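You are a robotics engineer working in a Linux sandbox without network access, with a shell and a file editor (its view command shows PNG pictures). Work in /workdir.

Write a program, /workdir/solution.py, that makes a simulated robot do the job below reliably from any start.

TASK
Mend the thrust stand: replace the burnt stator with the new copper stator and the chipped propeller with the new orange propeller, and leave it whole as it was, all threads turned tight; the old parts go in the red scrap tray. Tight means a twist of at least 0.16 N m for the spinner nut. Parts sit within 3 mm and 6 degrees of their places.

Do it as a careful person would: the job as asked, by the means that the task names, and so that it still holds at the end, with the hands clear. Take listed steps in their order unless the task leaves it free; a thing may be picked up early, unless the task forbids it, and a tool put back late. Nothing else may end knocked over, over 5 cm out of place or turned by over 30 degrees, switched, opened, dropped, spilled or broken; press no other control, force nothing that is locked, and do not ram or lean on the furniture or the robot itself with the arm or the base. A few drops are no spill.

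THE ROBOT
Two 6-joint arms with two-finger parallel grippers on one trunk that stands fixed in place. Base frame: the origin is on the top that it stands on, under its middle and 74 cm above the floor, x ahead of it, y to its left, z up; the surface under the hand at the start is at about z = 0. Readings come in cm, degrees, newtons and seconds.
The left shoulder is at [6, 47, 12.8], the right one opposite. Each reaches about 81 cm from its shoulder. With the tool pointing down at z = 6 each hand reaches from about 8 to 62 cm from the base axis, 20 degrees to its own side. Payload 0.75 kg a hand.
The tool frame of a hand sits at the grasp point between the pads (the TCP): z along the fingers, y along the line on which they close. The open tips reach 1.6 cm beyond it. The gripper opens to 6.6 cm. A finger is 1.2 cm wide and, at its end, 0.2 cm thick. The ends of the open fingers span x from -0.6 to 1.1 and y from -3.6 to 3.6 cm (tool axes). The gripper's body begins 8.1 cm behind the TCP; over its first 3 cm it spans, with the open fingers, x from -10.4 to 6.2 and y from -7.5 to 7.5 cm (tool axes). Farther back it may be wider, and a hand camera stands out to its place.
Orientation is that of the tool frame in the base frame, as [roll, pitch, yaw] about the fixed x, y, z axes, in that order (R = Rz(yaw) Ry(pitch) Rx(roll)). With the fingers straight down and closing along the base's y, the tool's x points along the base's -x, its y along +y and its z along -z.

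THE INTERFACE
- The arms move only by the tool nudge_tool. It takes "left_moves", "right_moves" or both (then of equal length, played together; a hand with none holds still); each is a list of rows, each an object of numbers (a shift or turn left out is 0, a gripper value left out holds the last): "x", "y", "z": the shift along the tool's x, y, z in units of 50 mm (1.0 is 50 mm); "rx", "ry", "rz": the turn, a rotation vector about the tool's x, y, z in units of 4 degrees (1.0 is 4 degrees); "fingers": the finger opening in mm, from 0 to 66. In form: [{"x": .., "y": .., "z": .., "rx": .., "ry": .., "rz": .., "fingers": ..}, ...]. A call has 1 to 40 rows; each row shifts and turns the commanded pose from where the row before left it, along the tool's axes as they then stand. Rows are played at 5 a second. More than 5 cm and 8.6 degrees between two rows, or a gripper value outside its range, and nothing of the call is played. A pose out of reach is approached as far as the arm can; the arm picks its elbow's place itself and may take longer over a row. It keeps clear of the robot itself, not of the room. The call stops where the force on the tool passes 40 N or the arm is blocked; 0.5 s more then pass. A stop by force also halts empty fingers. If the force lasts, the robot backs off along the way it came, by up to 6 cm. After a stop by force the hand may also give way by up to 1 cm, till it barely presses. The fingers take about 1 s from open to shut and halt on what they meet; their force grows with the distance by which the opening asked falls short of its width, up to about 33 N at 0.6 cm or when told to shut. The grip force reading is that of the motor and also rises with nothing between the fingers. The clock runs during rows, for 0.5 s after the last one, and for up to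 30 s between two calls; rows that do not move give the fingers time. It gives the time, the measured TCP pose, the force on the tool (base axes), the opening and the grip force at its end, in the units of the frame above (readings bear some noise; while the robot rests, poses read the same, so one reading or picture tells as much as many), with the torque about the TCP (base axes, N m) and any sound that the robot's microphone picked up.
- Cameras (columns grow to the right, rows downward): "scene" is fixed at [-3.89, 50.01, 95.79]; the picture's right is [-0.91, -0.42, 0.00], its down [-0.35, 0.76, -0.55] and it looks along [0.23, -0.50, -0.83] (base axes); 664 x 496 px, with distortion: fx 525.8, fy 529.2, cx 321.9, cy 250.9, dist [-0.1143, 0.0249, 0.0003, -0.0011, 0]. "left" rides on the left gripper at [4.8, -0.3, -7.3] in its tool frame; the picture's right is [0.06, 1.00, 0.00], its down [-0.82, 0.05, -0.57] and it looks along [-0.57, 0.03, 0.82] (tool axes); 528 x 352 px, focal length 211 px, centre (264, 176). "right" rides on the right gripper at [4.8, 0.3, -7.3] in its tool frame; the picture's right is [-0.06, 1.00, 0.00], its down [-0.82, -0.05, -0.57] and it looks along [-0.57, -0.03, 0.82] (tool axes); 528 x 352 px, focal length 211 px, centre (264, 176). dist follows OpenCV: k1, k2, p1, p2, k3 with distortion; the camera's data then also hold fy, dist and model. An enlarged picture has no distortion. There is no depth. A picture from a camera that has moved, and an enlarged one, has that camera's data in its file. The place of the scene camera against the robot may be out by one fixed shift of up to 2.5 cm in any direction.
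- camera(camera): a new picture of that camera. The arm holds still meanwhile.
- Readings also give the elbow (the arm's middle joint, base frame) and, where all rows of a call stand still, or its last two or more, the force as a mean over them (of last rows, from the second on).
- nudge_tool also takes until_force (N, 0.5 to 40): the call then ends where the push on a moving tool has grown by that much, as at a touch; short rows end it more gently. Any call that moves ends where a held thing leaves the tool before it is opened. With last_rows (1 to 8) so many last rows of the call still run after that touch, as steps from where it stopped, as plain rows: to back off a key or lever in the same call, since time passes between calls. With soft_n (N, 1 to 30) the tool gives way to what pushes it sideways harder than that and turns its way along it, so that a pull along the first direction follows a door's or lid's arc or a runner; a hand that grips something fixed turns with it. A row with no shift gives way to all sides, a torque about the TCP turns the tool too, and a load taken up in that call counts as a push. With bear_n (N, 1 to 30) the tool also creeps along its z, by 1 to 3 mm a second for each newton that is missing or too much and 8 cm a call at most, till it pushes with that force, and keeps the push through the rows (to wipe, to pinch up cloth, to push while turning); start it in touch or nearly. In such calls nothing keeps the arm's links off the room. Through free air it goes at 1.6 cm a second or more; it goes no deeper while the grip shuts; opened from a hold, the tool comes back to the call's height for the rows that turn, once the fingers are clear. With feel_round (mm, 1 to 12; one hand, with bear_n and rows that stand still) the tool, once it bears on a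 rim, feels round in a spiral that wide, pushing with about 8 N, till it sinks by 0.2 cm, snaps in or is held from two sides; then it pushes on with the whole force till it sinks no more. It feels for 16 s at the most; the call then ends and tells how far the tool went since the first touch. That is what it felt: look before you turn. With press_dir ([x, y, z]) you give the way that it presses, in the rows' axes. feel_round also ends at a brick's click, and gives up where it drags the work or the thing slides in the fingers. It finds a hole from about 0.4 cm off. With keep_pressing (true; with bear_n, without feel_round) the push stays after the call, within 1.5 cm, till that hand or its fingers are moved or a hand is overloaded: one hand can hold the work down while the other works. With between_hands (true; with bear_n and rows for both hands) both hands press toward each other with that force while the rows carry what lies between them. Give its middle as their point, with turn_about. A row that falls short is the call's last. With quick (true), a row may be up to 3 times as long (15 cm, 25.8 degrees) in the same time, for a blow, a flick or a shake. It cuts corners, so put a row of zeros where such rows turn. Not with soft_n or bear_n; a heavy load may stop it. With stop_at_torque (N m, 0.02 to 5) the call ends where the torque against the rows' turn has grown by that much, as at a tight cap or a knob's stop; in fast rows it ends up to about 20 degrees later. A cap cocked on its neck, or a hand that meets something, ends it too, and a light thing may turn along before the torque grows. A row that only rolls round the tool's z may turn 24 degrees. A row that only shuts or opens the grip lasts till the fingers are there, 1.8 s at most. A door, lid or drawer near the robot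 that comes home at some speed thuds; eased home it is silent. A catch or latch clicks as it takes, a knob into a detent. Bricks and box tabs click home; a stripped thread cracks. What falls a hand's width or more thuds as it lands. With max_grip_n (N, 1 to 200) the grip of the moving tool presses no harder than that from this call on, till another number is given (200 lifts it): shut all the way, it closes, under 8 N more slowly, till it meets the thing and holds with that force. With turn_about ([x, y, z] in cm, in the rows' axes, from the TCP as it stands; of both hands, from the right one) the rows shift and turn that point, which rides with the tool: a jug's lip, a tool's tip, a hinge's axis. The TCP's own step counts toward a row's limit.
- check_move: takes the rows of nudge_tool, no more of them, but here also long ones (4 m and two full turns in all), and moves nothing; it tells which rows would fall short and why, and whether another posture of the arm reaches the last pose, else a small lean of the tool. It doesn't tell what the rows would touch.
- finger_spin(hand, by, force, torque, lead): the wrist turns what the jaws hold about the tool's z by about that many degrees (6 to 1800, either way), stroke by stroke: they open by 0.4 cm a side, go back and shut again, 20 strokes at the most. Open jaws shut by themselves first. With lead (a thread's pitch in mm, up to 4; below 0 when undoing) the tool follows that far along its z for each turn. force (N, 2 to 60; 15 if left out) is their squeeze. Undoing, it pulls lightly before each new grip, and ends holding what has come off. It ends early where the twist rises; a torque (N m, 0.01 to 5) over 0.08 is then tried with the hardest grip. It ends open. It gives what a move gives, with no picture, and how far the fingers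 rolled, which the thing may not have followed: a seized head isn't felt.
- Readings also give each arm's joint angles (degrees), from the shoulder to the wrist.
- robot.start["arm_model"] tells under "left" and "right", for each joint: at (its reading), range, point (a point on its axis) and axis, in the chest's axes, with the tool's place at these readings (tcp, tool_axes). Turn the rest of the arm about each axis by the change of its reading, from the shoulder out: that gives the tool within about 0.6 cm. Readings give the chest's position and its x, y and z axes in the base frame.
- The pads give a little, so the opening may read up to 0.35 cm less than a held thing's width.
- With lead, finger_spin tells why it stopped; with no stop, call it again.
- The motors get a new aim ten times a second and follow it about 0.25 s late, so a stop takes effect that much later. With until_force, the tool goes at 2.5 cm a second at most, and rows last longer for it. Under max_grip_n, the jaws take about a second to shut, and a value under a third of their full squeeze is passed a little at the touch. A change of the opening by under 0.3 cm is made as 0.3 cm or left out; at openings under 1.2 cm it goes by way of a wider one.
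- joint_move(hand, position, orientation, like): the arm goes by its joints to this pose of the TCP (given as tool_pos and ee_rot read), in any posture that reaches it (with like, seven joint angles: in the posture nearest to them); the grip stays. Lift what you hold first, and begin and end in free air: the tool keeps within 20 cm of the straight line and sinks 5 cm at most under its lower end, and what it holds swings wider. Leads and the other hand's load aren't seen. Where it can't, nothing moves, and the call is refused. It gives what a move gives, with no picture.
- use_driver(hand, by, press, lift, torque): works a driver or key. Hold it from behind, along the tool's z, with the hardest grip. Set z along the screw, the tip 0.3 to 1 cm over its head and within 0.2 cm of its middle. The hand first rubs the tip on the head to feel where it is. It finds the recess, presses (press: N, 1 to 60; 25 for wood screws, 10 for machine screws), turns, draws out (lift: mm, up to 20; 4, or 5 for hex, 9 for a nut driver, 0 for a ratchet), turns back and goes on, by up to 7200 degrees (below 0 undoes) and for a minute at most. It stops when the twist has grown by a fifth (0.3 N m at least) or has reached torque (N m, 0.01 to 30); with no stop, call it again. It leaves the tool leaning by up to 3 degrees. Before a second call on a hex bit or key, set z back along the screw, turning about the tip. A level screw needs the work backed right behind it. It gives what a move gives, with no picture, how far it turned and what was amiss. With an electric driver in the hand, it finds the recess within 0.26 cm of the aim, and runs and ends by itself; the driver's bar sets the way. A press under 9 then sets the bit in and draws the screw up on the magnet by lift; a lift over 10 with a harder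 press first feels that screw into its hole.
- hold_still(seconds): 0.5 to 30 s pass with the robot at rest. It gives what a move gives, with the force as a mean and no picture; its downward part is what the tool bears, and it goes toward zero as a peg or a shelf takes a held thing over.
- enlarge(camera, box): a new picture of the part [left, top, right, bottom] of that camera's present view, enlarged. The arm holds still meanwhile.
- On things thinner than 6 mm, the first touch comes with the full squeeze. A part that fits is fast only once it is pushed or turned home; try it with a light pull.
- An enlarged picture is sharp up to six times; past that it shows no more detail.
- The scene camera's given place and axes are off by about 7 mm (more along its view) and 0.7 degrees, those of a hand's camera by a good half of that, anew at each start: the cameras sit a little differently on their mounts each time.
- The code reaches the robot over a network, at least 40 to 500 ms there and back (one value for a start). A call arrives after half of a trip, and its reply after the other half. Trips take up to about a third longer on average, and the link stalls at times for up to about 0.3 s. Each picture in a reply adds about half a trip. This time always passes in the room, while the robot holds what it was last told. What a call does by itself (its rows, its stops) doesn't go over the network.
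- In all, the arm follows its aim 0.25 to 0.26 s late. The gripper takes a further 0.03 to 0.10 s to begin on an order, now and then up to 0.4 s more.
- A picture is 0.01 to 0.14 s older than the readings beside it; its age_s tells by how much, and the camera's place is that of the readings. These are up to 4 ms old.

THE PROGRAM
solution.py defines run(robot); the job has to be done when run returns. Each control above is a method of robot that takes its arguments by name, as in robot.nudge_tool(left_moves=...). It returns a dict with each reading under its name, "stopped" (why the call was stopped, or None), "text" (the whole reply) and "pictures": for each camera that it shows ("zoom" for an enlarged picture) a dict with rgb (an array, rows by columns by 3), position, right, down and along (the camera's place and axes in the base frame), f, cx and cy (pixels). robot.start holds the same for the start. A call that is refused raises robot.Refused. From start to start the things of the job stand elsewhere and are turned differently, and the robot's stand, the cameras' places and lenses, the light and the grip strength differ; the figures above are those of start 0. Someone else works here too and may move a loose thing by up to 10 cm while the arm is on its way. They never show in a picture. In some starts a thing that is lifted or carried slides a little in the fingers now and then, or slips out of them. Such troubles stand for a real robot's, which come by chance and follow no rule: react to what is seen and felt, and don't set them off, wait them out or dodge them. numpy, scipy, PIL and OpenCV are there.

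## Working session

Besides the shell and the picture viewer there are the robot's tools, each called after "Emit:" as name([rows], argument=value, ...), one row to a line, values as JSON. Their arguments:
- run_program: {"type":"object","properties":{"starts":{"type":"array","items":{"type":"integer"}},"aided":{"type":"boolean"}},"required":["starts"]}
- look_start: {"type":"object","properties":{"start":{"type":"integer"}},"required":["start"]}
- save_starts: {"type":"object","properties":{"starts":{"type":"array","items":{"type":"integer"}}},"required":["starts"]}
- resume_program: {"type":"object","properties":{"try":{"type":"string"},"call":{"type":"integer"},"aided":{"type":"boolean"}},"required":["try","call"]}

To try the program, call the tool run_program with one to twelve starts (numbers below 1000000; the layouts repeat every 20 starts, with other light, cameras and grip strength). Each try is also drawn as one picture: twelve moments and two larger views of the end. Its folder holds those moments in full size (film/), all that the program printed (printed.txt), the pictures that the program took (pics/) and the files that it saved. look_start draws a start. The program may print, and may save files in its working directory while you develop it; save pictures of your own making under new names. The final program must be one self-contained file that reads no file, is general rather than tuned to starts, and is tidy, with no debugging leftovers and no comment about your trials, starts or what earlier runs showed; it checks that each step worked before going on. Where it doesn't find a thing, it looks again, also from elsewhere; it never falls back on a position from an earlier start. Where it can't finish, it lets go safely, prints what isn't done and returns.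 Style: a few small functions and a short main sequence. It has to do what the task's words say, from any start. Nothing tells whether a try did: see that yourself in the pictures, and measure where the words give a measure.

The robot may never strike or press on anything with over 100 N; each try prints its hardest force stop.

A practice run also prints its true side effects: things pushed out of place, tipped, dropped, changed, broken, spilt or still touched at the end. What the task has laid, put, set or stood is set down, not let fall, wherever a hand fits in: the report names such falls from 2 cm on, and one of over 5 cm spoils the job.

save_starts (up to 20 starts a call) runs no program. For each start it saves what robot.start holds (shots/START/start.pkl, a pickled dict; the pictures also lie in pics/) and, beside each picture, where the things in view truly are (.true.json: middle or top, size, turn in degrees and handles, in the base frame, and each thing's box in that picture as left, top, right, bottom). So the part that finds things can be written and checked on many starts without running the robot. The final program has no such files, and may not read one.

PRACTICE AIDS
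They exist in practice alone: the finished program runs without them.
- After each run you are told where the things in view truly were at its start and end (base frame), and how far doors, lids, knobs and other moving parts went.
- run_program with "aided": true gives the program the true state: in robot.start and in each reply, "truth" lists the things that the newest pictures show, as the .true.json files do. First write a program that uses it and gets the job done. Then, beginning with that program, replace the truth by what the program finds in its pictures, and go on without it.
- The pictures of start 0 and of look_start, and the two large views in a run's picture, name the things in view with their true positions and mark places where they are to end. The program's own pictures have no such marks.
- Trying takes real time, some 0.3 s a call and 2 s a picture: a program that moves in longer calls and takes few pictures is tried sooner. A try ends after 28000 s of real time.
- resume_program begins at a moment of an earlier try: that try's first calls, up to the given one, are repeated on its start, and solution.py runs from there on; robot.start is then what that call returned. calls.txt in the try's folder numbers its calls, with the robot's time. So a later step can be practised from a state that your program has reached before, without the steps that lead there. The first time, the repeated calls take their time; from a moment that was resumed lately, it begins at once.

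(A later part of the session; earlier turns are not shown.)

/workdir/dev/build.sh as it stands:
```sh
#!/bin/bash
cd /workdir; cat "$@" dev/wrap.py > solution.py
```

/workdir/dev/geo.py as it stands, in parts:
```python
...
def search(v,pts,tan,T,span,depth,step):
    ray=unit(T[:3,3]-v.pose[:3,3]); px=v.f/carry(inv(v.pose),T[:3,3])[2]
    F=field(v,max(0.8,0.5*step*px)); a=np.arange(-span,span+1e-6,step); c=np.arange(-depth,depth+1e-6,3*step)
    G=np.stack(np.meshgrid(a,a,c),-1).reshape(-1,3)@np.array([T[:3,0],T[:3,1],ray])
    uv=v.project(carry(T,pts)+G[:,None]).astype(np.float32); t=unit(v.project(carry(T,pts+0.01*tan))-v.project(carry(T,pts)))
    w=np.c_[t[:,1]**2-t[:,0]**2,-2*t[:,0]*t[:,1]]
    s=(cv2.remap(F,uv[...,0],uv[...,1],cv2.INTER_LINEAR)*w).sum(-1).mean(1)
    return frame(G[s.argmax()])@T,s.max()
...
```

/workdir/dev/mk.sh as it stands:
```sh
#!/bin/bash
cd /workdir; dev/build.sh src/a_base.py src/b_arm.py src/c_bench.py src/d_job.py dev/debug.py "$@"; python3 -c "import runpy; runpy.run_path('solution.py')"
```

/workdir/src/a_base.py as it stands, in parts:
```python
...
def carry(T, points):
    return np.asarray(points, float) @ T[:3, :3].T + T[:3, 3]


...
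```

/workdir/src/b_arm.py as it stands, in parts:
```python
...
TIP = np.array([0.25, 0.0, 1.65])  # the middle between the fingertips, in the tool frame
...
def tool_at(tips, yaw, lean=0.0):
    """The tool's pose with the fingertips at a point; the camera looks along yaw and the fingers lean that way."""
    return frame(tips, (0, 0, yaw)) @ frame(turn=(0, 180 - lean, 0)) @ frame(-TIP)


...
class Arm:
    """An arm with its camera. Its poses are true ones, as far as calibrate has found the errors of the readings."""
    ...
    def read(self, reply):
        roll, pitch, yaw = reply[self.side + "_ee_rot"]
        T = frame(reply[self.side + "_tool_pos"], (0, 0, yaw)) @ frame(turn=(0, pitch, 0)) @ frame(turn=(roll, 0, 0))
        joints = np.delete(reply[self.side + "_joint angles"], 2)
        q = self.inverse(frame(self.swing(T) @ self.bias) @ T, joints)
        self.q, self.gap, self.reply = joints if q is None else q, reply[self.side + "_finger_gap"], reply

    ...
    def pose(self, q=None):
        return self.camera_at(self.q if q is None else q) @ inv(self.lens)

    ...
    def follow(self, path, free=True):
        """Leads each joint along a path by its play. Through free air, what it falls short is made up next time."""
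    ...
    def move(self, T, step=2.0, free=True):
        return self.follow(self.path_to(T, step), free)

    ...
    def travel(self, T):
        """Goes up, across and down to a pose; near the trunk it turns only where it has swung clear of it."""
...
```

```bash
cd /workdir && cut -c1-200 runs/012_start12/out.txt | sed 's/  */ /g' | sed -n '/> screw_on/,$p' | grep -v -e 'settle' -e '> grip' | cut -c1-170; cat runs/012_start12/printed.txt; ls runs/012_start12 runs/012_start12/film; grep -n "stopped\|sound" runs/012_start*/printed.txt
```

```text
 554 > screw_on t=871.4
 554 > pick spinner nut <[ 33.71 1.21 14.00] -0.7 t0.0> range(0, 360, 30) (left) t=871.4
 554 plan spinner nut <[ 33.71 1.21 14.00] -0.7 t0.0> range(0, 360, 30) (left) -> (left, <[-0.09 0.05 2.10] 150.0 t0.0>, <[ 33.71 1.21 14.00] -0.7 t0.0>) 
 554 > approach left spinner nut <[-0.09 0.05 2.10] 150.0 t0.0> t=871.4
 559 inspect left spinner nut <[18.93 1.01 -0.14] 133.7 t0.0> 1.200 -> <[18.91 1.00 -0.18] 133.7 t0.0> score 0.54 truth [ 20.30 1.50 0.00] yaw -72.0 tilt 0
 561 inspect left spinner nut <[18.91 1.00 -0.18] 133.7 t0.0> 0.500 -> <[18.91 0.96 -0.20] 133.7 t0.0> score 0.67 truth [ 20.30 1.50 0.00] yaw -72.0 tilt 0
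 562 approach -> True 
 563 shut_on spinner nut -> True at <[ 18.84 1.15 0.17] -76.5 t0.3> gap 2.65 F [0.7, 1.5, 6.3] M [0.07, 0.11, -0.01]
 565 inspect left spinner nut <[ 18.91 0.99 1.19] 133.8 t0.9> 0.700 0.900 3.000 -> <[ 18.84 1.01 1.24] 133.8 t0.9> score 0.50 truth [ 20.20 1.50 1.40] yaw -72.0 tilt 1
 565 pick -> (left, <[ 33.71 1.21 14.00] -0.7 t0.0>) 
 565 > start_thread left <[ 33.71 1.21 14.00] -0.7 t0.0> t=
 565 > over_shaft left <[ 33.71 1.21 14.00] -58.4 t0.0> t=
 569 sight left -> (<[ 33.52 1.33 0.17] -0.7 t0.0>, view) score 0.70 d [-0.19 0.11 0.17]
 570 inspect left spinner nut <[ 31.53 2.14 14.47] -58.2 t0.4> 0.700 0.900 3.000 -> <[ 31.53 2.12 14.44] -58.2 t0.7> score 0.66 truth [ 33.00 2.70 14.60] yaw 97.0 tilt 1
 571 over_shaft -> <[ 33.52 1.33 14.17] -58.4 t0.0> 
 578 enter left <[ 33.52 1.33 14.17] -58.4 t0.0> 14.200 -> True foot <[ 33.58 1.39 13.81] -58.6 t0.3> at <[ 33.58 1.22 14.15] 91.0 t1.1> gap 2.65 F [8.9, -14.0, 6.8] M [0
 579 roll 150 12 -> True q6 -149.4 at <[ 33.68 1.22 14.10] 145.5 t1.2> gap 2.65 F [7.1, -11.1, 2.7] M [0.05, 0.01, 0.07]
 581 comes_off left -> False at <[ 33.72 1.24 14.10] 145.3 t1.4> gap 2.65 F [9.5, -14.4, 4.9] M [0.29, 0.08, -0.06]
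 583 roll -150 -> True q6 149.3 at <[ 33.45 1.18 14.32] 84.1 t1.1> gap 4.17 F [-3.8, 5.3, -4.3] M [-0.14, -0.11, 0.0]
 584 inspect left spinner nut <[ 33.71 1.21 13.90] -0.7 t0.0> 0.600 0.600 -> <[ 33.58 1.43 13.71] -0.7 t0.0> score 0.51 truth [ 35.00 2.00 13.80] yaw 153.0 tilt 0
 592 shut_on spinner nut -> True at <[ 33.60 1.24 13.84] 91.1 t0.6> gap 2.54 F [8.2, -13.8, 1.9] M [0.15, 0.08, -0.01]
 593 roll 150 20 -> True q6 -149.3 at <[ 33.62 1.27 13.74] 145.6 t0.9> gap 2.50 F [0.8, -4.1, -1.3] M [-0.22, -0.32, 0.03]
 595 roll -150 -> True q6 149.5 at <[ 33.51 1.35 13.82] 84.6 t0.7> gap 4.17 F [8.5, -11.8, 3.8] M [0.16, 0.16, 0.02]
 596 inspect left spinner nut <[ 33.71 1.21 13.79] -0.7 t0.0> 0.600 0.600 -> <[ 33.60 1.43 13.60] -0.7 t0.0> score 0.54 truth [ 35.00 2.00 13.70] yaw -147.0 tilt 0
 609 shut_on spinner nut -> True at <[ 33.58 1.34 13.97] 91.5 t0.3> gap 2.61 F [4.6, -8.3, -0.9] M [0.14, 0.07, -0.03]
 610 roll 150 20 -> True q6 -148.9 at <[ 33.67 1.25 13.89] 146.2 t0.3> gap 2.50 F [-0.4, -2.9, -3.0] M [-0.1, -0.3, 0.05]
 612 roll -150 -> True q6 149.8 at <[ 33.63 1.37 13.90] 85.1 t0.1> gap 4.21 F [5.5, -11.1, 2.5] M [0.1, 0.05, 0.01]
 613 inspect left spinner nut <[ 33.71 1.21 13.69] -0.7 t0.0> 0.600 0.600 -> <[ 33.59 1.41 13.52] -0.7 t0.0> score 0.54 truth [ 35.00 2.00 13.60] yaw -98.0 tilt 0
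 620 shut_on spinner nut -> True at <[ 33.57 1.26 13.93] 91.4 t0.2> gap 2.65 F [-7.7, 13.1, -0.1] M [-0.3, -0.36, 0.01]
 621 roll 150 20 -> True q6 -149.0 at <[ 33.64 1.28 13.82] 146.2 t0.6> gap 2.61 F [-2.5, 3.0, 0.2] M [-0.11, -0.16, 0.05]
 623 roll -150 -> True q6 149.7 at <[ 33.45 1.25 13.71] 84.9 t0.6> gap 4.21 F [0.7, -1.3, 1.6] M [0.17, 0.12, 0.01]
 624 inspect left spinner nut <[ 33.71 1.21 13.58] -0.7 t0.0> 0.600 0.600 -> <[ 33.59 1.43 13.40] -0.7 t0.0> score 0.54 truth [ 35.00 2.00 13.50] yaw -46.0 tilt 0
 628 shut_on spinner nut -> True at <[ 33.57 1.28 13.77] 91.0 t0.3> gap 2.69 F [9.9, -16.8, 3.6] M [0.23, 0.26, 0.04]
 629 roll 150 20 -> True q6 -149.3 at <[ 33.61 1.30 13.69] 145.9 t0.1> gap 2.69 F [0.7, -1.3, -7.7] M [-0.15, -0.28, 0.04]
 631 roll -150 -> True q6 149.3 at <[ 33.49 1.41 13.84] 84.6 t0.2> gap 4.17 F [9.0, -14.5, 4.4] M [0.2, 0.03, 0.02]
 632 inspect left spinner nut <[ 33.71 1.21 13.48] -0.7 t0.0> 0.600 0.600 -> <[ 33.58 1.38 13.32] -0.7 t0.0> score 0.57 truth [ 35.00 2.00 13.40] yaw 9.0 tilt 0
 639 shut_on spinner nut -> True at <[ 33.58 1.22 13.83] 91.3 t0.5> gap 2.65 F [9.4, -14.5, 2.7] M [0.22, 0.16, 0.01]
 640 roll 150 20 -> True q6 -149.5 at <[ 33.84 1.12 13.81] 145.8 t0.6> gap 2.54 F [-0.7, 0.7, -11.1] M [-0.19, -0.11, 0.04]
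 642 roll -150 -> True q6 149.2 at <[ 33.53 1.23 14.15] 84.5 t0.4> gap 4.21 F [-3.9, 5.7, -5.5] M [-0.2, -0.1, -0.02]
 643 inspect left spinner nut <[ 33.71 1.21 13.38] -0.7 t0.0> 0.600 0.600 -> <[ 33.58 1.41 13.22] -0.7 t0.0> score 0.57 truth [ 35.00 2.00 13.30] yaw 75.0 tilt 0
 650 shut_on spinner nut -> True at <[ 33.60 1.21 13.68] 91.3 t0.3> gap 2.57 F [6.0, -7.6, 0.1] M [0.05, 0.15, -0.03]
 652 roll 150 4 -> True q6 -149.0 at <[ 33.70 1.23 13.56] 146.1 t0.5> gap 2.54 F [10.6, -17.4, 1.0] M [0.25, -0.03, 0.08]
 654 roll -150 -> True q6 149.9 at <[ 33.24 1.28 13.96] 84.9 t0.2> gap 4.21 F [-0.1, 1.7, -3.1] M [-0.16, -0.09, 0.0]
 655 inspect left spinner nut <[ 33.71 1.21 13.27] -0.7 t0.0> 0.600 0.600 -> <[ 33.59 1.43 13.07] -0.7 t0.0> score 0.56 truth [ 35.00 2.00 13.20] yaw 128.0 tilt 0
 661 shut_on spinner nut -> True at <[ 33.59 1.26 13.11] 90.9 t0.6> gap 2.65 F [-8.6, 12.9, 0.1] M [-0.18, -0.09, 0.03]
 662 roll 150 4 -> False q6 130.1 at <[ 33.56 1.26 13.10] 65.5 t0.6> gap 2.65 F [-1.3, 2.9, -1.1] M [-0.16, -0.12, -0.14]
   [call 662 nudge_tool stopped: stopped in row 8 (left hand): the torque grew by the amount asked; the commanded pose is now the measured one]
runs/012_start12:
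calls.txt
film
film.png
log.pkl
out.txt
pics
printed.txt
solution.py

runs/012_start12/film:
00_0s.png
01_37s.png
02_76s.png
03_121s.png
04_176s.png
05_246s.png
06_387s.png
07_535s.png
08_699s.png
09_818s.png
10_955s.png
11_1065s.png
runs/012_start0/printed.txt:1:   [call 565 nudge_tool stopped: stopped in row 10 (right hand): the torque grew by the amount asked; the commanded pose is now the measured one]
runs/012_start12/printed.txt:1:   [call 662 nudge_tool stopped: stopped in row 8 (left hand): the torque grew by the amount asked; the commanded pose is now the measured one]
runs/012_start7/printed.txt:1:   [call 549 nudge_tool stopped: stopped in row 14 (right hand): the torque grew by the amount asked; the commanded pose is now the measured one]
```

```bash
cd /workdir && python3 - <<'E'
import pickle
log=pickle.load(open('runs/012_start0/log.pkl','rb'))
for n,k,r in log[-12:]:
    print(n, {a:(b if a[-5:]!='moves' else (len(b), b[0])) for a,b in k.items()}, r.get('stopped'))
for n,k,r in log:
    if r.get('stopped'): print(r['text']); print([ (t) for t in r.get('truth') or []])
E
cat shots/0/pics/000_scene.true.json | head -c 5000
```

```text
nudge_tool {'right_moves': (35, {'rz': 0.9970839444621034}), 'stop_at_torque': 0.22} None
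nudge_tool {'right_moves': (2, {'fingers': 42.0})} None
nudge_tool {'right_moves': (16, {'rz': -4.6875})} None
enlarge {'camera': 'right', 'box': [167, 95, 356, 220]} None
nudge_tool {'right_moves': (2, {'x': -0.024909980374525277, 'y': 0.004970384307979714, 'z': 0.024016549472994343, 'rx': -0.006290128747905721, 'ry': 0.020792250748595243, 'rz': 0.12472475157651824})} None
nudge_tool {'right_moves': (2, {'fingers': 0.0})} None
nudge_tool {'right_moves': (40, {'rz': 0.9967915976385152}), 'stop_at_torque': 0.22} None
nudge_tool {'right_moves': (35, {'rz': 0.9967915976385152}), 'stop_at_torque': 0.22} stopped in row 10 (right hand): the torque grew by the amount asked; the commanded pose is now the measured one
nudge_tool {'right_moves': (2, {'fingers': 42.0})} None
nudge_tool {'right_moves': (5, {'x': -0.011545960446838421, 'y': 0.014580108981171592, 'z': -0.201789752760709, 'rx': -0.041799291461477095, 'ry': -0.0379197103384576, 'rz': -0.08308028614917509})} None
nudge_tool {'right_moves': (1, {'x': 0.007042796711296972, 'y': -0.0019819715744269217, 'z': -0.25328889740221, 'rx': 0.00028911658641213225, 'ry': -0.00021489200066949693, 'rz': -0.011402811374325104})} None
nudge_tool {'right_moves': (16, {'x': -0.05290392645883628, 'y': -0.49844197467446244, 'z': 0.01238717196662833, 'rx': 0.09379631849510461, 'ry': 0.09381862334169416, 'rz': 0.17606335526054168})} None
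time_s: 1051.7
left_tool_pos: [31.94, 36.86, 27.16]
left_ee_rot: [-173.7, 1.8, -175.9]
left_force: [0.0, -0.3, 0.3]
left_moment: [-0.02, 0.0, 0.02]
left_finger_gap: 5.77
left_grip_force: 0.2
left_joint angles: [17.6, -17.5, 0.0, 100.2, 5.2, 93.3, 22.1]
left_elbow: [2.79, 48.01, 43.22]
right_tool_pos: [30.4, -8.83, 15.54]
right_ee_rot: [179.7, -0.8, -170.6]
right_force: [-2.1, -2.9, -0.4]
right_moment: [0.0, 0.01, -0.17]
right_finger_gap: 2.66
right_grip_force: 32.8
right_joint angles: [57.0, 19.5, 0.0, 77.4, 0.9, 83.5, 47.5]
right_elbow: [14.51, -33.9, 39.1]
right joints allow a turn about the tool's z of: [120.0, -220.0]
chest position: [0.0, 0.0, 12.8]
chest axes: [[1.0, 0.0, 0.0], [0.0, 1.0, 0.0], [0.0, 0.0, 1.0]]
stopped in row 10 (right hand): the torque grew by the amount asked; the commanded pose is now the measured one
[{'name': 'new copper stator', 'centre': [30.0, -8.0, 7.8], 'size': [4.2, 4.2, 2.4], 'yaw': 120.0, 'tilt': 0, 'foot_top_z': [6.6, 9.0]}, {'name': 'motor bell', 'centre': [30.0, -8.0, 8.5], 'size': [5.2, 5.2, 3.3], 'yaw': -90.0, 'tilt': 0, 'foot_top_z': [6.8, 10.1]}, {'name': 'knurled drive hub', 'centre': [30.0, -8.0, 10.7], 'size': [2.4, 2.4, 1.2], 'yaw': -86.0, 'tilt': 0, 'foot_top_z': [10.1, 11.3]}, {'name': 'new orange propeller', 'centre': [30.0, -8.0, 11.9], 'size': [22.8, 2.3, 1.1], 'yaw': -91.0, 'tilt': 0, 'foot_top_z': [11.3, 12.4]}, {'name': 'red prop washer', 'centre': [30.0, -8.0, 12.8], 'size': [2.8, 2.8, 0.7], 'yaw': -90.0, 'tilt': 0, 'foot_top_z': [12.4, 13.1]}, {'name': 'spinner nut', 'centre': [30.0, -8.0, 14.9], 'size': [2.8, 2.8, 3.4], 'yaw': 4.0, 'tilt': 0, 'foot_top_z': [13.2, 16.6]}, {'name': 'chipped propeller', 'centre': [34.1, 24.7, 1.0], 'size': [22.8, 2.3, 1.1], 'yaw': -89.0, 'tilt': 0, 'foot_top_z': [0.4, 1.5]}, {'name':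 'red scrap tray', 'top': [38.4, 26.3, 0.4], 'size': [27.2, 16.2], 'yaw': -89.0}, {'name': 'red scrap tray', 'centre': [38.4, 26.3, 1.5], 'size': [28.0, 17.0, 3.0], 'yaw': -89.0, 'tilt': 0, 'foot_top_z': [0.0, 3.0]}, {'name': 'thrust stand leaflet', 'centre': [60.5, -1.8, 13.3], 'size': [42.0, 19.3, 26.5], 'yaw': -87.0, 'tilt': 0, 'foot_top_z': [0.0, 26.5]}]
{"time_s": 0.0, "things": [{"name": "new copper stator", "centre": [15.0, -18.6, 1.2], "size": [4.2, 4.2, 2.4], "yaw": 33.0, "tilt": 0, "foot_top_z": [0.0, 2.4], "box": [358, 208, 378, 228]}, {"name": "motor bell", "centre": [30.0, -8.0, 8.5], "size": [5.2, 5.2, 3.3], "yaw": -90.0, "tilt": 0, "foot_top_z": [6.8, 10.1], "box": [272, 196, 298, 224]}, {"name": "knurled drive hub", "centre": [30.0, -8.0, 10.7], "size": [2.4, 2.4, 1.2], "yaw": -90.0, "tilt": 0, "foot_top_z": [10.1, 11.3], "box": [278, 201, 291, 209]}, {"name": "new orange propeller", "centre": [32.9, -29.7, 0.6], "size": [22.8, 2.3, 1.1], "yaw": -126.0, "tilt": 0, "foot_top_z": [0.0, 1.1], "box": [274, 143, 357, 178]}, {"name": "red prop washer", "centre": [30.0, -8.0, 12.8], "size": [2.8, 2.8, 0.7], "yaw": -90.0, "tilt": 0, "foot_top_z": [12.4, 13.1], "box": [276, 196, 291, 203]}, {"name": "spinner nut", "centre": [30.0, -8.0, 14.9], "size": [2.8, 2.8, 3.4], "yaw": -90.0, "tilt": 0, "foot_top_z": [13.2, 16.6], "box": [276, 182, 291, 201]}, {"name": "burnt stator", "centre": [30.0, -8.0, 7.8], "size": [4.2, 4.2, 2.4], "yaw": -90.0, "tilt": 0, "foot_top_z": [6.6, 9.0]}, {"name": "chipped propeller", "centre": [30.0, -8.0, 11.9], "size": [22.8, 2.3, 1.1], "yaw": -90.0, "tilt": 0, "foot_top_z": [11.3, 12.4], "box": [256, 161, 309, 242]}, {"name": "red scrap tray", "top": [38.4, 26.3, 0.4], "size": [27.2, 16.2], "yaw": -89.0}, {"name": "red scrap tray", "centre":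 [38.4, 26.3, 1.5], "size": [28.0, 17.0, 3.0], "yaw": -89.0, "tilt": 0, "foot_top_z": [0.0, 3.0], "box": [85, 272, 231, 435]}, {"name": "thrust stand leaflet", "centre": [60.5, -1.8, 13.3], "size": [42.0, 19.3, 26.5], "yaw": -87.0, "tilt": 0, "foot_top_z": [0.0, 26.5], "box": [27, 48, 220, 296]}]}
```

View /workdir/runs/012_start0/film.png

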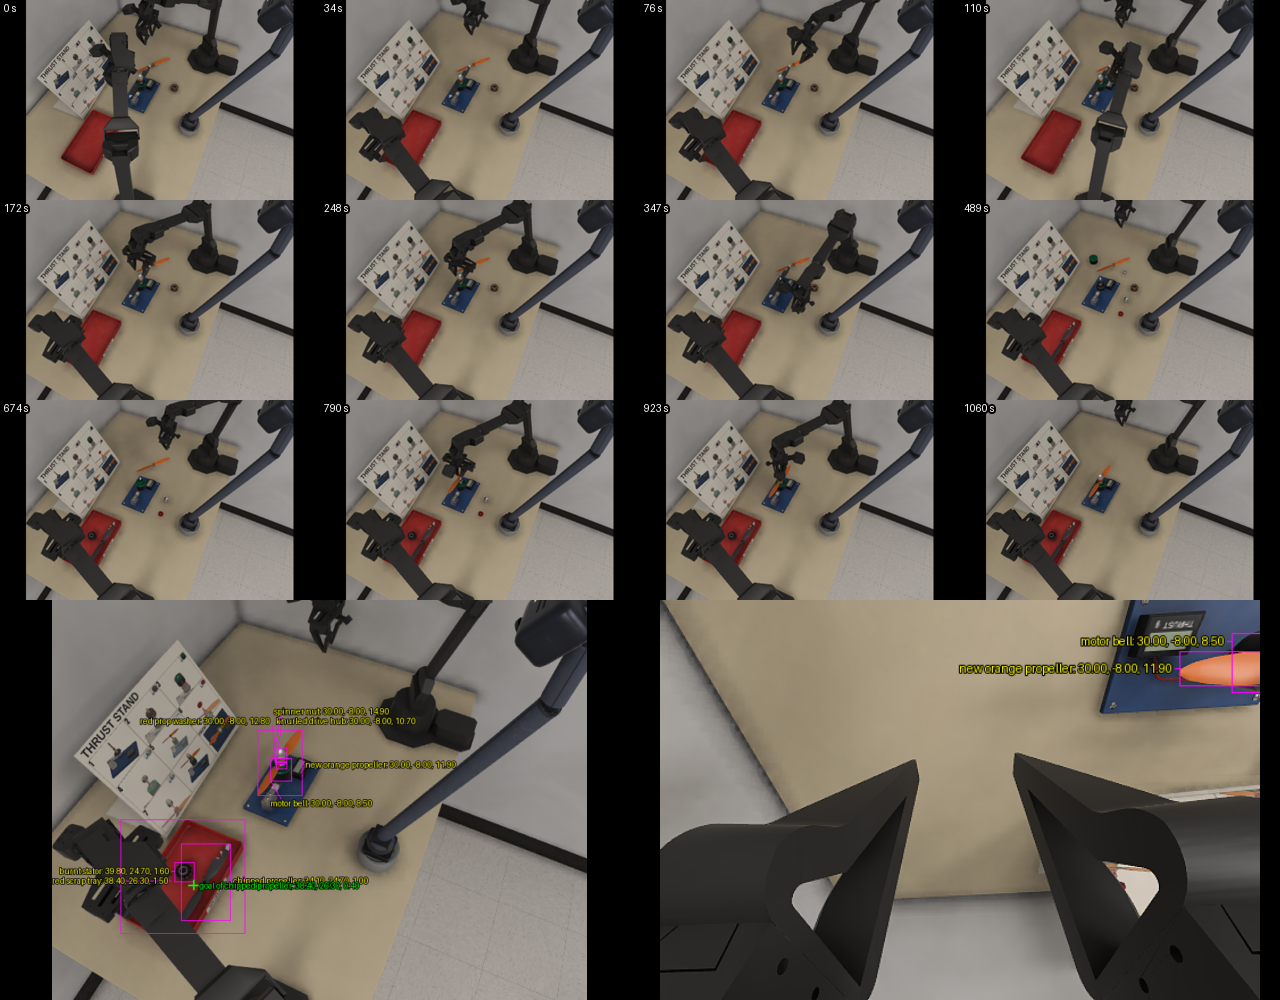

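```bash
cd /workdir && ls runs; ls runs/00[1-5]*/pics | head -60
```

```text
002_start0
003_start0
004_start0
004_start10
004_start5
005_start0
005_start10
005_start14
005_start16
005_start5
005_start7
006_start17
006_start19
006_start2
006_start8
007_start0
007_start10
007_start5
008_start0
008_start10
008_start5
009_start0
009_start10
009_start5
010_start0
010_start12
010_start4
010_start7
011_start0
012_start0
012_start12
012_start4
012_start7
runs/002_start0/pics:
000_left.json
000_left.png
000_right.json
000_right.png
000_scene.json
000_scene.png
004_zoom.json
004_zoom.png
007_zoom.json
007_zoom.png
010_zoom.json
010_zoom.png
013_zoom.json
013_zoom.png
017_zoom.json
017_zoom.png

runs/003_start0/pics:
000_left.json
000_left.png
000_right.json
000_right.png
000_scene.json
000_scene.png
005_right.json
005_right.png
006_zoom.json
006_zoom.png
007_zoom.json
007_zoom.png
008_zoom.json
008_zoom.png
009_zoom.json
009_zoom.png
010_zoom.json
010_zoom.png
011_zoom.json
011_zoom.png
012_zoom.json
012_zoom.png
013_zoom.json
013_zoom.png
014_zoom.json
014_zoom.png
019_right.json
019_right.png
020_zoom.json
020_zoom.png
021_zoom.json
021_zoom.png
022_zoom.json
022_zoom.png
026_right.json
026_right.png
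027_zoom.json
027_zoom.png

runs/004_start0/pics:
000_left.json
```

```bash
cd /workdir && cat dev/mont.py; python3 - <<'E'
import glob,cv2,numpy as np
fs=sorted(glob.glob('runs/002_start0/pics/*zoom.png'))+sorted(glob.glob('runs/003_start0/pics/*zoom.png'))[:7]
ims=[cv2.resize(cv2.imread(f),(400,280)) for f in fs]
rows=[np.hstack(ims[i:i+4]) for i in range(0,12,4)]
cv2.imwrite('/tmp/m.png',np.vstack(rows)); print(fs)
E
```

```text
import sys,pickle,numpy as np
from PIL import Image, ImageDraw
def mont(ims,out='/tmp/m.png',cols=3,labels=None,scale=1.0,rot=False):
    ims=[Image.fromarray(np.ascontiguousarray(i[::-1,::-1] if rot else i)) if isinstance(i,np.ndarray) else i for i in ims]
    w,h=int(max(i.width for i in ims)*scale),int(max(i.height for i in ims)*scale)
    M=Image.new('RGB',(w*min(cols,len(ims)),h*((len(ims)+cols-1)//cols)))
    for n,i in enumerate(ims):
        i=i.resize((int(i.width*scale),int(i.height*scale)),Image.LANCZOS) if scale!=1 else i.copy()
        if labels: ImageDraw.Draw(i).text((4,4),str(labels[n]),fill=(255,255,0))
        M.paste(i,((n%cols)*w,(n//cols)*h))
    M.save(out)
def pics(path):
    L=pickle.load(open(path,'rb'))
    return [(i,c,p,e[2]) for i,e in enumerate(L) for c,p in e[2].get('pictures',{}).items()]
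['runs/002_start0/pics/004_zoom.png', 'runs/002_start0/pics/007_zoom.png', 'runs/002_start0/pics/010_zoom.png', 'runs/002_start0/pics/013_zoom.png', 'runs/002_start0/pics/017_zoom.png', 'runs/003_start0/pics/006_zoom.png', 'runs/003_start0/pics/007_zoom.png', 'runs/003_start0/pics/008_zoom.png', 'runs/003_start0/pics/009_zoom.png', 'runs/003_start0/pics/010_zoom.png', 'runs/003_start0/pics/011_zoom.png', 'runs/003_start0/pics/012_zoom.png']
```

View /tmp/m.png

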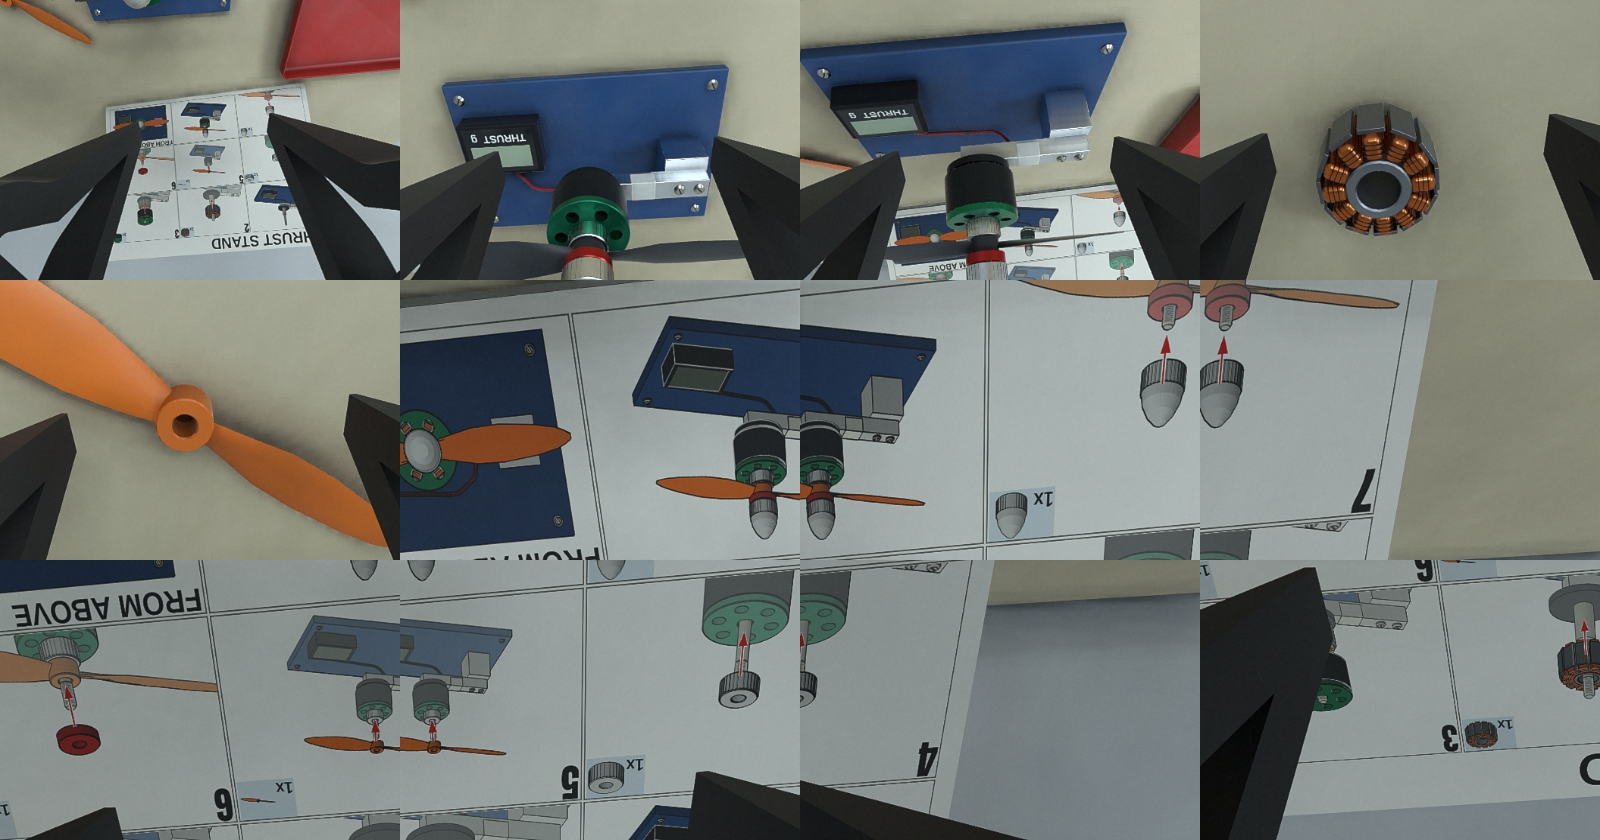

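```bash
cd /workdir
tail -12 runs/012_start0/calls.txt | cut -c1-150
cat > solution.py <<'E'
def run(robot):
    def show(tag, r):
        nut = [t for t in r.get('truth') or [] if t['name'] in ('spinner nut', 'new orange propeller', 'red prop washer')]
        print(tag, 'q', r['right_joint angles'][6], 'M', r['right_moment'][2], 'gap', r['right_finger_gap'], [(t['yaw'], t['centre'][2]) for t in nut], r.get('sound'), r['stopped'])
    show('start', robot.start)
    r = robot.nudge_tool(right_moves=[{'rz': 1.0}] * 4); show('16', r)
    for i in range(36):
        r = robot.nudge_tool(right_moves=[{'rz': 0.75}, {}, {}]); show(str(19 + 3 * i), r)
        if r.get('sound'): print(r['text'])
    r = robot.nudge_tool(right_moves=[{'fingers': 42}, {}]); show('open', r)
E
```

```text
558 1029.5 s nudge_tool
559 1031.9 s nudge_tool
560 1035.9 s nudge_tool
561 1036.2 s enlarge
562 1037.7 s nudge_tool
563 1039.3 s nudge_tool
564 1048.1 s nudge_tool
565 1051.7 s nudge_tool
566 1053.3 s nudge_tool
567 1055.1 s nudge_tool
568 1056.1 s nudge_tool
569 1060.1 s nudge_tool
```

Emit:
resume_program(try="012_start0", call=564, aided=true)

```text
start 0: the program ran to its end; ended at 1104 s after 38 calls; force stops 0; side effects: none; picture: runs/013_start0/film.png
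truly, at the start (base frame, cm): new copper stator middle [15.0, -18.6, 1.2], turned 33.0 degrees; motor bell middle [30.0, -8.0, 8.5], turned -90.0 degrees; knurled drive hub middle [30.0, -8.0, 10.7], turned -90.0 degrees; new orange propeller middle [32.9, -29.7, 0.6], turned -126.0 degrees; red prop washer middle [30.0, -8.0, 12.8], turned -90.0 degrees; spinner nut middle [30.0, -8.0, 14.9], turned -90.0 degrees; burnt stator middle [30.0, -8.0, 7.8], turned -90.0 degrees; chipped propeller middle [30.0, -8.0, 11.9], turned -90.0 degrees; red scrap tray top [38.4, 26.3, 0.4], turned -89.0 degrees; red scrap tray middle [38.4, 26.3, 1.5], turned -89.0 degrees; thrust stand leaflet middle [60.5, -1.8, 13.3], turned -87.0 degrees
truly, at the end (base frame, cm): new copper stator middle [30.0, -8.0, 7.8], turned 120.0 degrees; motor bell middle [30.0, -8.0, 8.5], turned -90.0 degrees; knurled drive hub middle [30.0, -8.0, 10.7], turned -86.0 degrees; new orange propeller middle [30.0, -8.0, 11.9], turned -91.0 degrees; red prop washer middle [30.0, -8.0, 12.8], turned -90.0 degrees; spinner nut middle [30.0, -8.0, 14.9], turned 0.0 degrees; burnt stator middle [39.8, 24.7, 1.6], turned 1.0 degrees; chipped propeller middle [34.1, 24.7, 1.0], turned -89.0 degrees; red scrap tray top [38.4, 26.3, 0.4], turned -89.0 degrees; red scrap tray middle [38.4, 26.3, 1.5], turned -89.0 degrees; thrust stand leaflet middle [60.5, -1.8, 13.3], turned -87.0 degrees
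.0, 11.9), (-90.0, 12.8), (3.0, 14.9)] None None
43 q 51.9 M 0.27 gap 2.69 [(-91.0, 11.9), (-90.0, 12.8), (2.0, 14.9)] None None
46 q 55.3 M 0.31 gap 2.69 [(-91.0, 11.9), (-90.0, 12.8), (0.0, 14.9)] None None
49 q 58.2 M 0.25 gap 2.69 [(-91.0, 11.9), (-90.0, 12.8), (-1.0, 14.9)] None None
52 q 61.6 M 0.21 gap 2.69 [(-91.0, 11.9), (-90.0, 12.8), (-1.0, 14.9)] None None
55 q 65.1 M 0.09 gap 2.62 [(-91.0, 11.9), (-90.0, 12.8), (-1.0, 14.9)] None None
58 q 68.0 M 0.1 gap 2.59 [(-91.0, 11.9), (-90.0, 12.8), (-1.0, 14.9)] None None
61 q 71.2 M 0.1 gap 2.55 [(-91.0, 11.9), (-90.0, 12.8), (-1.0, 14.9)] None None
64 q 73.8 M 0.15 gap 2.52 [(-91.0, 11.9), (-90.0, 12.8), (-1.0, 14.9)] None None
67 q 76.6 M 0.26 gap 2.52 [(-91.0, 11.9), (-90.0, 12.8), (-1.0, 14.9)] None None
70 q 79.6 M 0.17 gap 2.52 [(-91.0, 11.9), (-90.0, 12.8), (-1.0, 14.9)] None None
73 q 82.4 M 0.32 gap 2.48 [(-91.0, 11.9), (-90.0, 12.8), (-1.0, 14.9)] None None
76 q 85.0 M 0.39 gap 2.48 [(-91.0, 11.9), (-90.0, 12.8), (-1.0, 14.9)] None None
79 q 88.5 M 0.3 gap 2.45 [(-91.0, 11.9), (-90.0, 12.8), (-1.0, 14.9)] None None
82 q 90.2 M 0.55 gap 2.42 [(-91.0, 11.9), (-90.0, 12.8), (-2.0, 14.9)] None None
85 q 92.7 M 0.8 gap 2.42 [(-91.0, 11.9), (-90.0, 12.8), (-2.0, 14.9)] None None
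88 q 97.3 M 0.33 gap 2.31 [(-91.0, 11.9), (-90.0, 12.8), (-1.0, 14.9)] None None
91 q 99.2 M 0.54 gap 2.27 [(-91.0, 11.9), (-90.0, 12.8), (-1.0, 14.9)] None None
94 q 103.3 M 0.42 gap 2.2 [(-91.0, 11.9), (-90.0, 12.8), (-1.0, 14.9)] None None
97 q 106.6 M 0.25 gap 2.13 [(-91.0, 11.9), (-90.0, 12.8), (-1.0, 14.9)] None None
100 q 109.1 M 0.36 gap 2.06 [(-91.0, 11.9), (-90.0, 12.8), (-1.0, 14.9)] None None
103 q 111.8 M 0.45 gap 1.99 [(-91.0, 11.9), (-90.0, 12.8), (-1.0, 14.9)] None None
106 q 113.9 M 0.7 gap 1.99 [(-91.0, 11.9), (-90.0, 12.8), (-1.0, 14.9)] None None
109 q 119.3 M -0.02 gap 0.0 [(-91.0, 11.9), (-90.0, 12.8), (0.0, 14.9)] None stopped in row 3 (right hand): the held thing left the tool; the commanded pose is now the measured one
112 q 122.0 M 0.01 gap 0.0 [(-91.0, 11.9), (-90.0, 12.8), (0.0, 14.9)] None None
115 q 125.1 M 0.03 gap 0.0 [(-91.0, 11.9), (-90.0, 12.8), (0.0, 14.9)] None None
118 q 128.1 M 0.0 gap 0.0 [(-91.0, 11.9), (-90.0, 12.8), (0.0, 14.9)] None None
121 q 131.2 M 0.02 gap 0.0 [(-91.0, 11.9), (-90.0, 12.8), (0.0, 14.9)] None None
124 q 134.3 M 0.03 gap 0.0 [(-91.0, 11.9), (-90.0, 12.8), (0.0, 14.9)] None None
open q 134.3 M -0.05 gap 4.23 [(-91.0, 11.9), (-90.0, 12.8), (0.0, 14.9)] None None
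```

```bash
cd /workdir && head -14 runs/013_start0/printed.txt; python3 - <<'E'
import pickle
for run in ('012_start0','012_start7','012_start12'):
    log=pickle.load(open('runs/%s/log.pkl'%run,'rb'))
    side='left' if run.endswith('12') else 'right'
    for i,(n,k,r) in enumerate(log):
        if 'stop_at_torque' in k or (i>len(log)-8 and n=='nudge_tool'):
            print(i,len(k.get(side+'_moves',[])),r[side+'_joint angles'][6],r[side+'_moment'],r[side+'_finger_gap'],[(t['yaw'],t['centre'][2]) for t in r['truth'] if t['name']=='spinner nut'],bool(r['stopped']))
E
```

```text
start q 10.2 M 0.01 gap 2.66 [(-91.0, 11.9), (-90.0, 12.8), (41.0, 14.9)] None None
16 q 26.0 M 0.07 gap 2.66 [(-91.0, 11.9), (-90.0, 12.8), (25.0, 14.9)] None None
19 q 28.8 M 0.12 gap 2.66 [(-91.0, 11.9), (-90.0, 12.8), (22.0, 14.9)] None None
22 q 31.9 M 0.15 gap 2.66 [(-91.0, 11.9), (-90.0, 12.8), (19.0, 14.9)] None None
25 q 34.5 M 0.21 gap 2.66 [(-91.0, 11.9), (-90.0, 12.8), (16.0, 14.9)] None None
28 q 37.5 M 0.21 gap 2.66 [(-91.0, 11.9), (-90.0, 12.8), (13.0, 14.9)] None None
31 q 40.2 M 0.24 gap 2.66 [(-91.0, 11.9), (-90.0, 12.8), (11.0, 14.9)] None None
34 q 43.4 M 0.29 gap 2.66 [(-91.0, 11.9), (-90.0, 12.8), (8.0, 14.9)] None None
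37 q 46.2 M 0.33 gap 2.66 [(-91.0, 11.9), (-90.0, 12.8), (5.0, 14.9)] None None
40 q 49.0 M 0.32 gap 2.66 [(-91.0, 11.9), (-90.0, 12.8), (3.0, 14.9)] None None
43 q 51.9 M 0.27 gap 2.69 [(-91.0, 11.9), (-90.0, 12.8), (2.0, 14.9)] None None
46 q 55.3 M 0.31 gap 2.69 [(-91.0, 11.9), (-90.0, 12.8), (0.0, 14.9)] None None
49 q 58.2 M 0.25 gap 2.69 [(-91.0, 11.9), (-90.0, 12.8), (-1.0, 14.9)] None None
52 q 61.6 M 0.21 gap 2.69 [(-91.0, 11.9), (-90.0, 12.8), (-1.0, 14.9)] None None
499 25 149.5 [-0.08, 0.25, 0.06] 2.48 [(-160.0, 15.5)] False
513 15 149.5 [0.07, 0.13, 0.01] 2.66 [(-99.0, 15.4)] False
521 15 149.5 [0.03, 0.0, 0.04] 2.62 [(-34.0, 15.3)] False
529 15 149.4 [-0.16, -0.12, 0.02] 2.48 [(22.0, 15.2)] False
543 15 149.6 [0.11, 0.11, 0.01] 2.66 [(81.0, 15.1)] False
551 15 150.0 [-0.2, 0.1, 0.06] 2.59 [(147.0, 15.0)] False
557 40 10.1 [-0.22, 0.04, 0.05] 2.52 [(-16.0, 15.0)] False
558 35 150.0 [-0.07, 0.02, 0.03] 2.52 [(-157.0, 14.9)] False
563 2 -148.8 [-0.06, 0.28, 0.02] 2.69 [(-157.0, 14.9)] False
564 40 10.2 [-0.08, -0.14, 0.05] 2.66 [(41.0, 14.9)] False
565 35 47.5 [0.0, 0.01, -0.17] 2.66 [(4.0, 14.9)] True
566 2 47.1 [0.12, -0.01, 0.01] 4.17 [(4.0, 14.9)] False
567 5 46.6 [0.14, -0.06, 0.01] 4.17 [(4.0, 14.9)] False
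568 1 46.6 [0.18, -0.07, 0.02] 4.17 [(4.0, 14.9)] False
569 16 18.1 [0.02, -0.16, -0.01] 4.17 [(4.0, 14.9)] False
471 26 149.2 [0.05, -0.01, 0.0] 2.5 [(-166.0, 15.9)] False
485 26 149.4 [-0.12, 0.25, 0.02] 2.5 [(-167.0, 15.5)] False
496 16 149.3 [0.15, -0.15, 0.04] 2.56 [(-116.0, 15.4)] False
503 16 149.2 [-0.02, -0.13, 0.0] 2.69 [(-58.0, 15.3)] False
512 16 149.5 [0.12, 0.0, 0.05] 2.5 [(10.0, 15.2)] False
521 16 149.0 [-0.07, -0.11, 0.03] 2.56 [(66.0, 15.1)] False
531 16 149.1 [0.1, -0.43, 0.05] 2.69 [(124.0, 15.0)] False
539 40 6.6 [0.22, -0.1, 0.05] 2.53 [(-29.0, 14.9)] False
540 36 149.5 [0.24, -0.11, 0.06] 2.53 [(-170.0, 14.9)] False
547 6 -151.6 [-0.07, 0.1, 0.01] 4.22 [(-170.0, 14.9)] False
548 2 -151.6 [0.24, -0.07, 0.06] 2.62 [(-171.0, 14.9)] False
549 40 -101.2 [-0.17, 0.06, -0.13] 2.62 [(138.0, 14.9)] True
550 2 -101.7 [-0.2, 0.08, -0.02] 4.22 [(138.0, 14.9)] False
551 5 -102.2 [0.16, -0.12, 0.05] 4.22 [(138.0, 14.9)] False
552 1 -102.4 [0.12, -0.16, 0.01] 4.22 [(138.0, 14.9)] False
553 31 16.8 [0.07, -0.2, 0.05] 4.22 [(138.0, 14.9)] False
579 26 -149.4 [0.05, 0.01, 0.07] 2.65 [(153.0, 15.5)] False
593 16 -149.4 [-0.22, -0.32, 0.03] 2.5 [(-147.0, 15.4)] False
610 16 -148.9 [-0.1, -0.3, 0.05] 2.5 [(-98.0, 15.3)] False
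621 16 -149.0 [-0.11, -0.16, 0.05] 2.61 [(-45.0, 15.2)] False
629 16 -149.3 [-0.15, -0.28, 0.04] 2.69 [(9.0, 15.1)] False
640 16 -149.5 [-0.19, -0.11, 0.04] 2.54 [(76.0, 15.0)] False
651 40 -2.1 [0.0, -0.13, 0.04] 2.54 [(-84.0, 14.9)] False
652 37 -149.1 [0.25, -0.03, 0.08] 2.54 [(128.0, 14.9)] False
660 2 155.5 [0.04, 0.08, -0.03] 4.21 [(128.0, 14.9)] False
661 2 155.5 [-0.18, -0.09, 0.03] 2.65 [(128.0, 14.9)] False
662 40 130.1 [-0.16, -0.12, -0.14] 2.65 [(103.0, 14.9)] True
663 2 131.0 [-0.08, 0.0, -0.02] 4.13 [(103.0, 14.9)] False
664 5 131.8 [-0.15, -0.05, -0.04] 4.13 [(103.0, 14.9)] False
665 1 131.9 [-0.15, -0.14, 0.01] 4.13 [(103.0, 14.9)] False
666 22 24.2 [-0.08, -0.18, 0.0] 4.13 [(103.0, 14.9)] False
```

```bash
cd /workdir
cat dev/fric.py; python3 - <<'E'
import re,glob,numpy as np,pickle
for f in sorted(glob.glob('runs/012_*/out.txt')):
    L=open(f).read().split('\n'); z=[]
    for a,l in zip(L,L[1:]):
        m=re.search(r'settle.*miss \[(.*?)\] tilt (\S+)',l)
        if m: z.append((int(l.split()[0])-int(a.split()[0]),float(m[1].split()[2]),float(m[2])))
    z=np.array(z); print(f,'calls',z[:,0].mean().round(1),'z',np.percentile(z[:,1],[0,10,50,90,100]),'tilt',np.percentile(z[:,2],[50,90,100]))
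for f in sorted(glob.glob('runs/0*/log.pkl'))[-16:]:
    log=pickle.load(open(f,'rb')); print(f,[max(r.get(s+'_grip_force',0) for n,k,r in log) for s in ('left','right')],end='; ')
E
```

```text
import pickle,sys,numpy as np
np.set_printoptions(precision=2,suppress=True,linewidth=200,floatmode='fixed',sign=' ')
exec(open('/workdir/src/a_base.py').read()+open('/workdir/src/b_arm.py').read())
def trace(run,side):
    L=pickle.load(open('/workdir/runs/%s/log.pkl'%run,'rb'))
    class R: start=L[0][2]
    a=Arm(R,side); cmd=a.q.copy(); T=a.forward(cmd)[0]; out=[]
    for i,(n,k,x) in enumerate(L):
        if n=='nudge_tool' and side+'_moves' in k:
            q0=a.q.copy(); c0=cmd.copy(); prev=cmd
            for r in k[side+'_moves']:
                T=T@frame([5*r.get(c,0) for c in 'xyz'],[4*r.get(c,0) for c in ('rx','ry','rz')]); prev=cmd; c=a.inverse(T,cmd); cmd=cmd if c is None else c
            a.read(x)
            if x['stopped']: cmd=a.q.copy(); T=a.forward(cmd)[0]
            out.append(dict(i=i,n=len(k[side+'_moves']),q0=q0,q=a.q.copy(),c0=c0,c=cmd.copy(),last=cmd-prev,F=x[side+'_force'],gap=a.gap,stop=x['stopped'],fing='fingers' in k[side+'_moves'][0]))
    return out
if __name__=='__main__':
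    for o in trace(sys.argv[1],sys.argv[2]):
        if int(sys.argv[3])<=o['i']<=int(sys.argv[4]): print(o['i'],o['n'],'dc',o['c']-o['c0'],'dq',o['q']-o['q0'],'dev',o['c']-o['q'],'F' if o['fing'] else '')
runs/012_start0/out.txt calls 3.3 z [-0.53  -0.396 -0.08   0.056  0.16 ] tilt [0.4  0.86 1.4 ]
runs/012_start12/out.txt calls 4.7 z [-0.39  -0.234 -0.04   0.122  0.22 ] tilt [0.3 0.6 0.9]
runs/012_start4/out.txt calls 3.9 z [-0.34 -0.27 -0.13  0.11  0.17] tilt [0.3 0.4 0.8]
runs/012_start7/out.txt calls 3.2 z [-0.53  -0.178 -0.03   0.148  0.24 ] tilt [0.3 0.6 1.5]
runs/007_start5/log.pkl [0.2, 33.4]; runs/008_start0/log.pkl [0.2, 33.6]; runs/008_start10/log.pkl [0.2, 33.7]; runs/008_start5/log.pkl [0.2, 33.5]; runs/009_start0/log.pkl [0.3, 33.7]; runs/009_start10/log.pkl [0.2, 33.6]; runs/009_start5/log.pkl [0.2, 33.6]; runs/010_start0/log.pkl [32.8, 33.6]; runs/010_start12/log.pkl [0.2, 0.1]; runs/010_start4/log.pkl [0.2, 0.2]; runs/010_start7/log.pkl [0.2, 0.2]; runs/011_start0/log.pkl [0.2, 0.3]; runs/012_start0/log.pkl [33.2, 34.3]; runs/012_start12/log.pkl [33.7, 33.7]; runs/012_start4/log.pkl [0.2, 33.7]; runs/012_start7/log.pkl [33.4, 33.8]; 
```

```bash
cd /workdir && cat > dev/exp4.py <<'E'


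def run(robot):
    arm = Arm(robot, "right")
    rng = np.random.default_rng(1)
    for place in ((28, -22, 16), (20, -12, 20)):
        arm.move(tool_at(place, 60))
        for rep in range(2):
          for rate in (0.1, 0.25, 0.6):
            for d in (1.2, 0.4, -1.2, -0.4, 0.4, -0.4):
                q0 = arm.q.copy(); p0 = carry(arm.pose(), TIP)
                n = int(abs(d) / rate) + 1
                arm.follow([q0 + np.r_[0, d * (i + 1) / n, 0, 0, 0, 0] for i in range(n)], free=False)
                print(rate, d, 'dq', arm.q - q0, 'lag', (arm.aim - arm.q), 'tip', carry(arm.pose(), TIP) - p0, arm.reply['right_force'][2])
E
dev/build.sh src/a_base.py src/b_arm.py dev/exp4.py; cat dev/build.sh; tail -c 600 solution.py
```

```text
#!/bin/bash
cd /workdir; cat "$@" dev/wrap.py > solution.py
me, k, r)); s.note(r)
            if r.get('stopped'): print('   [call %d %s stopped: %s]' % (len(s.log) - 1, name, r['stopped']))
            if 'sound' in r: print('   [call %d sound: %s]' % (len(s.log) - 1, r['sound']))
            return r
        return call
_run = run
def run(robot):
    past = ()
    if globals().get('RESUME'): past = _pickle.load(open('/workdir/runs/%s/log.pkl' % RESUME[0], 'rb'))[:RESUME[1] + 1]
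    L = _Log(robot, past); globals()['LOG'] = L
    try: _run(L)
    except Exception: _tb.print_exc(file=_sys.stdout)
    finally: _pickle.dump(L.log, open('log.pkl', 'wb'))
```

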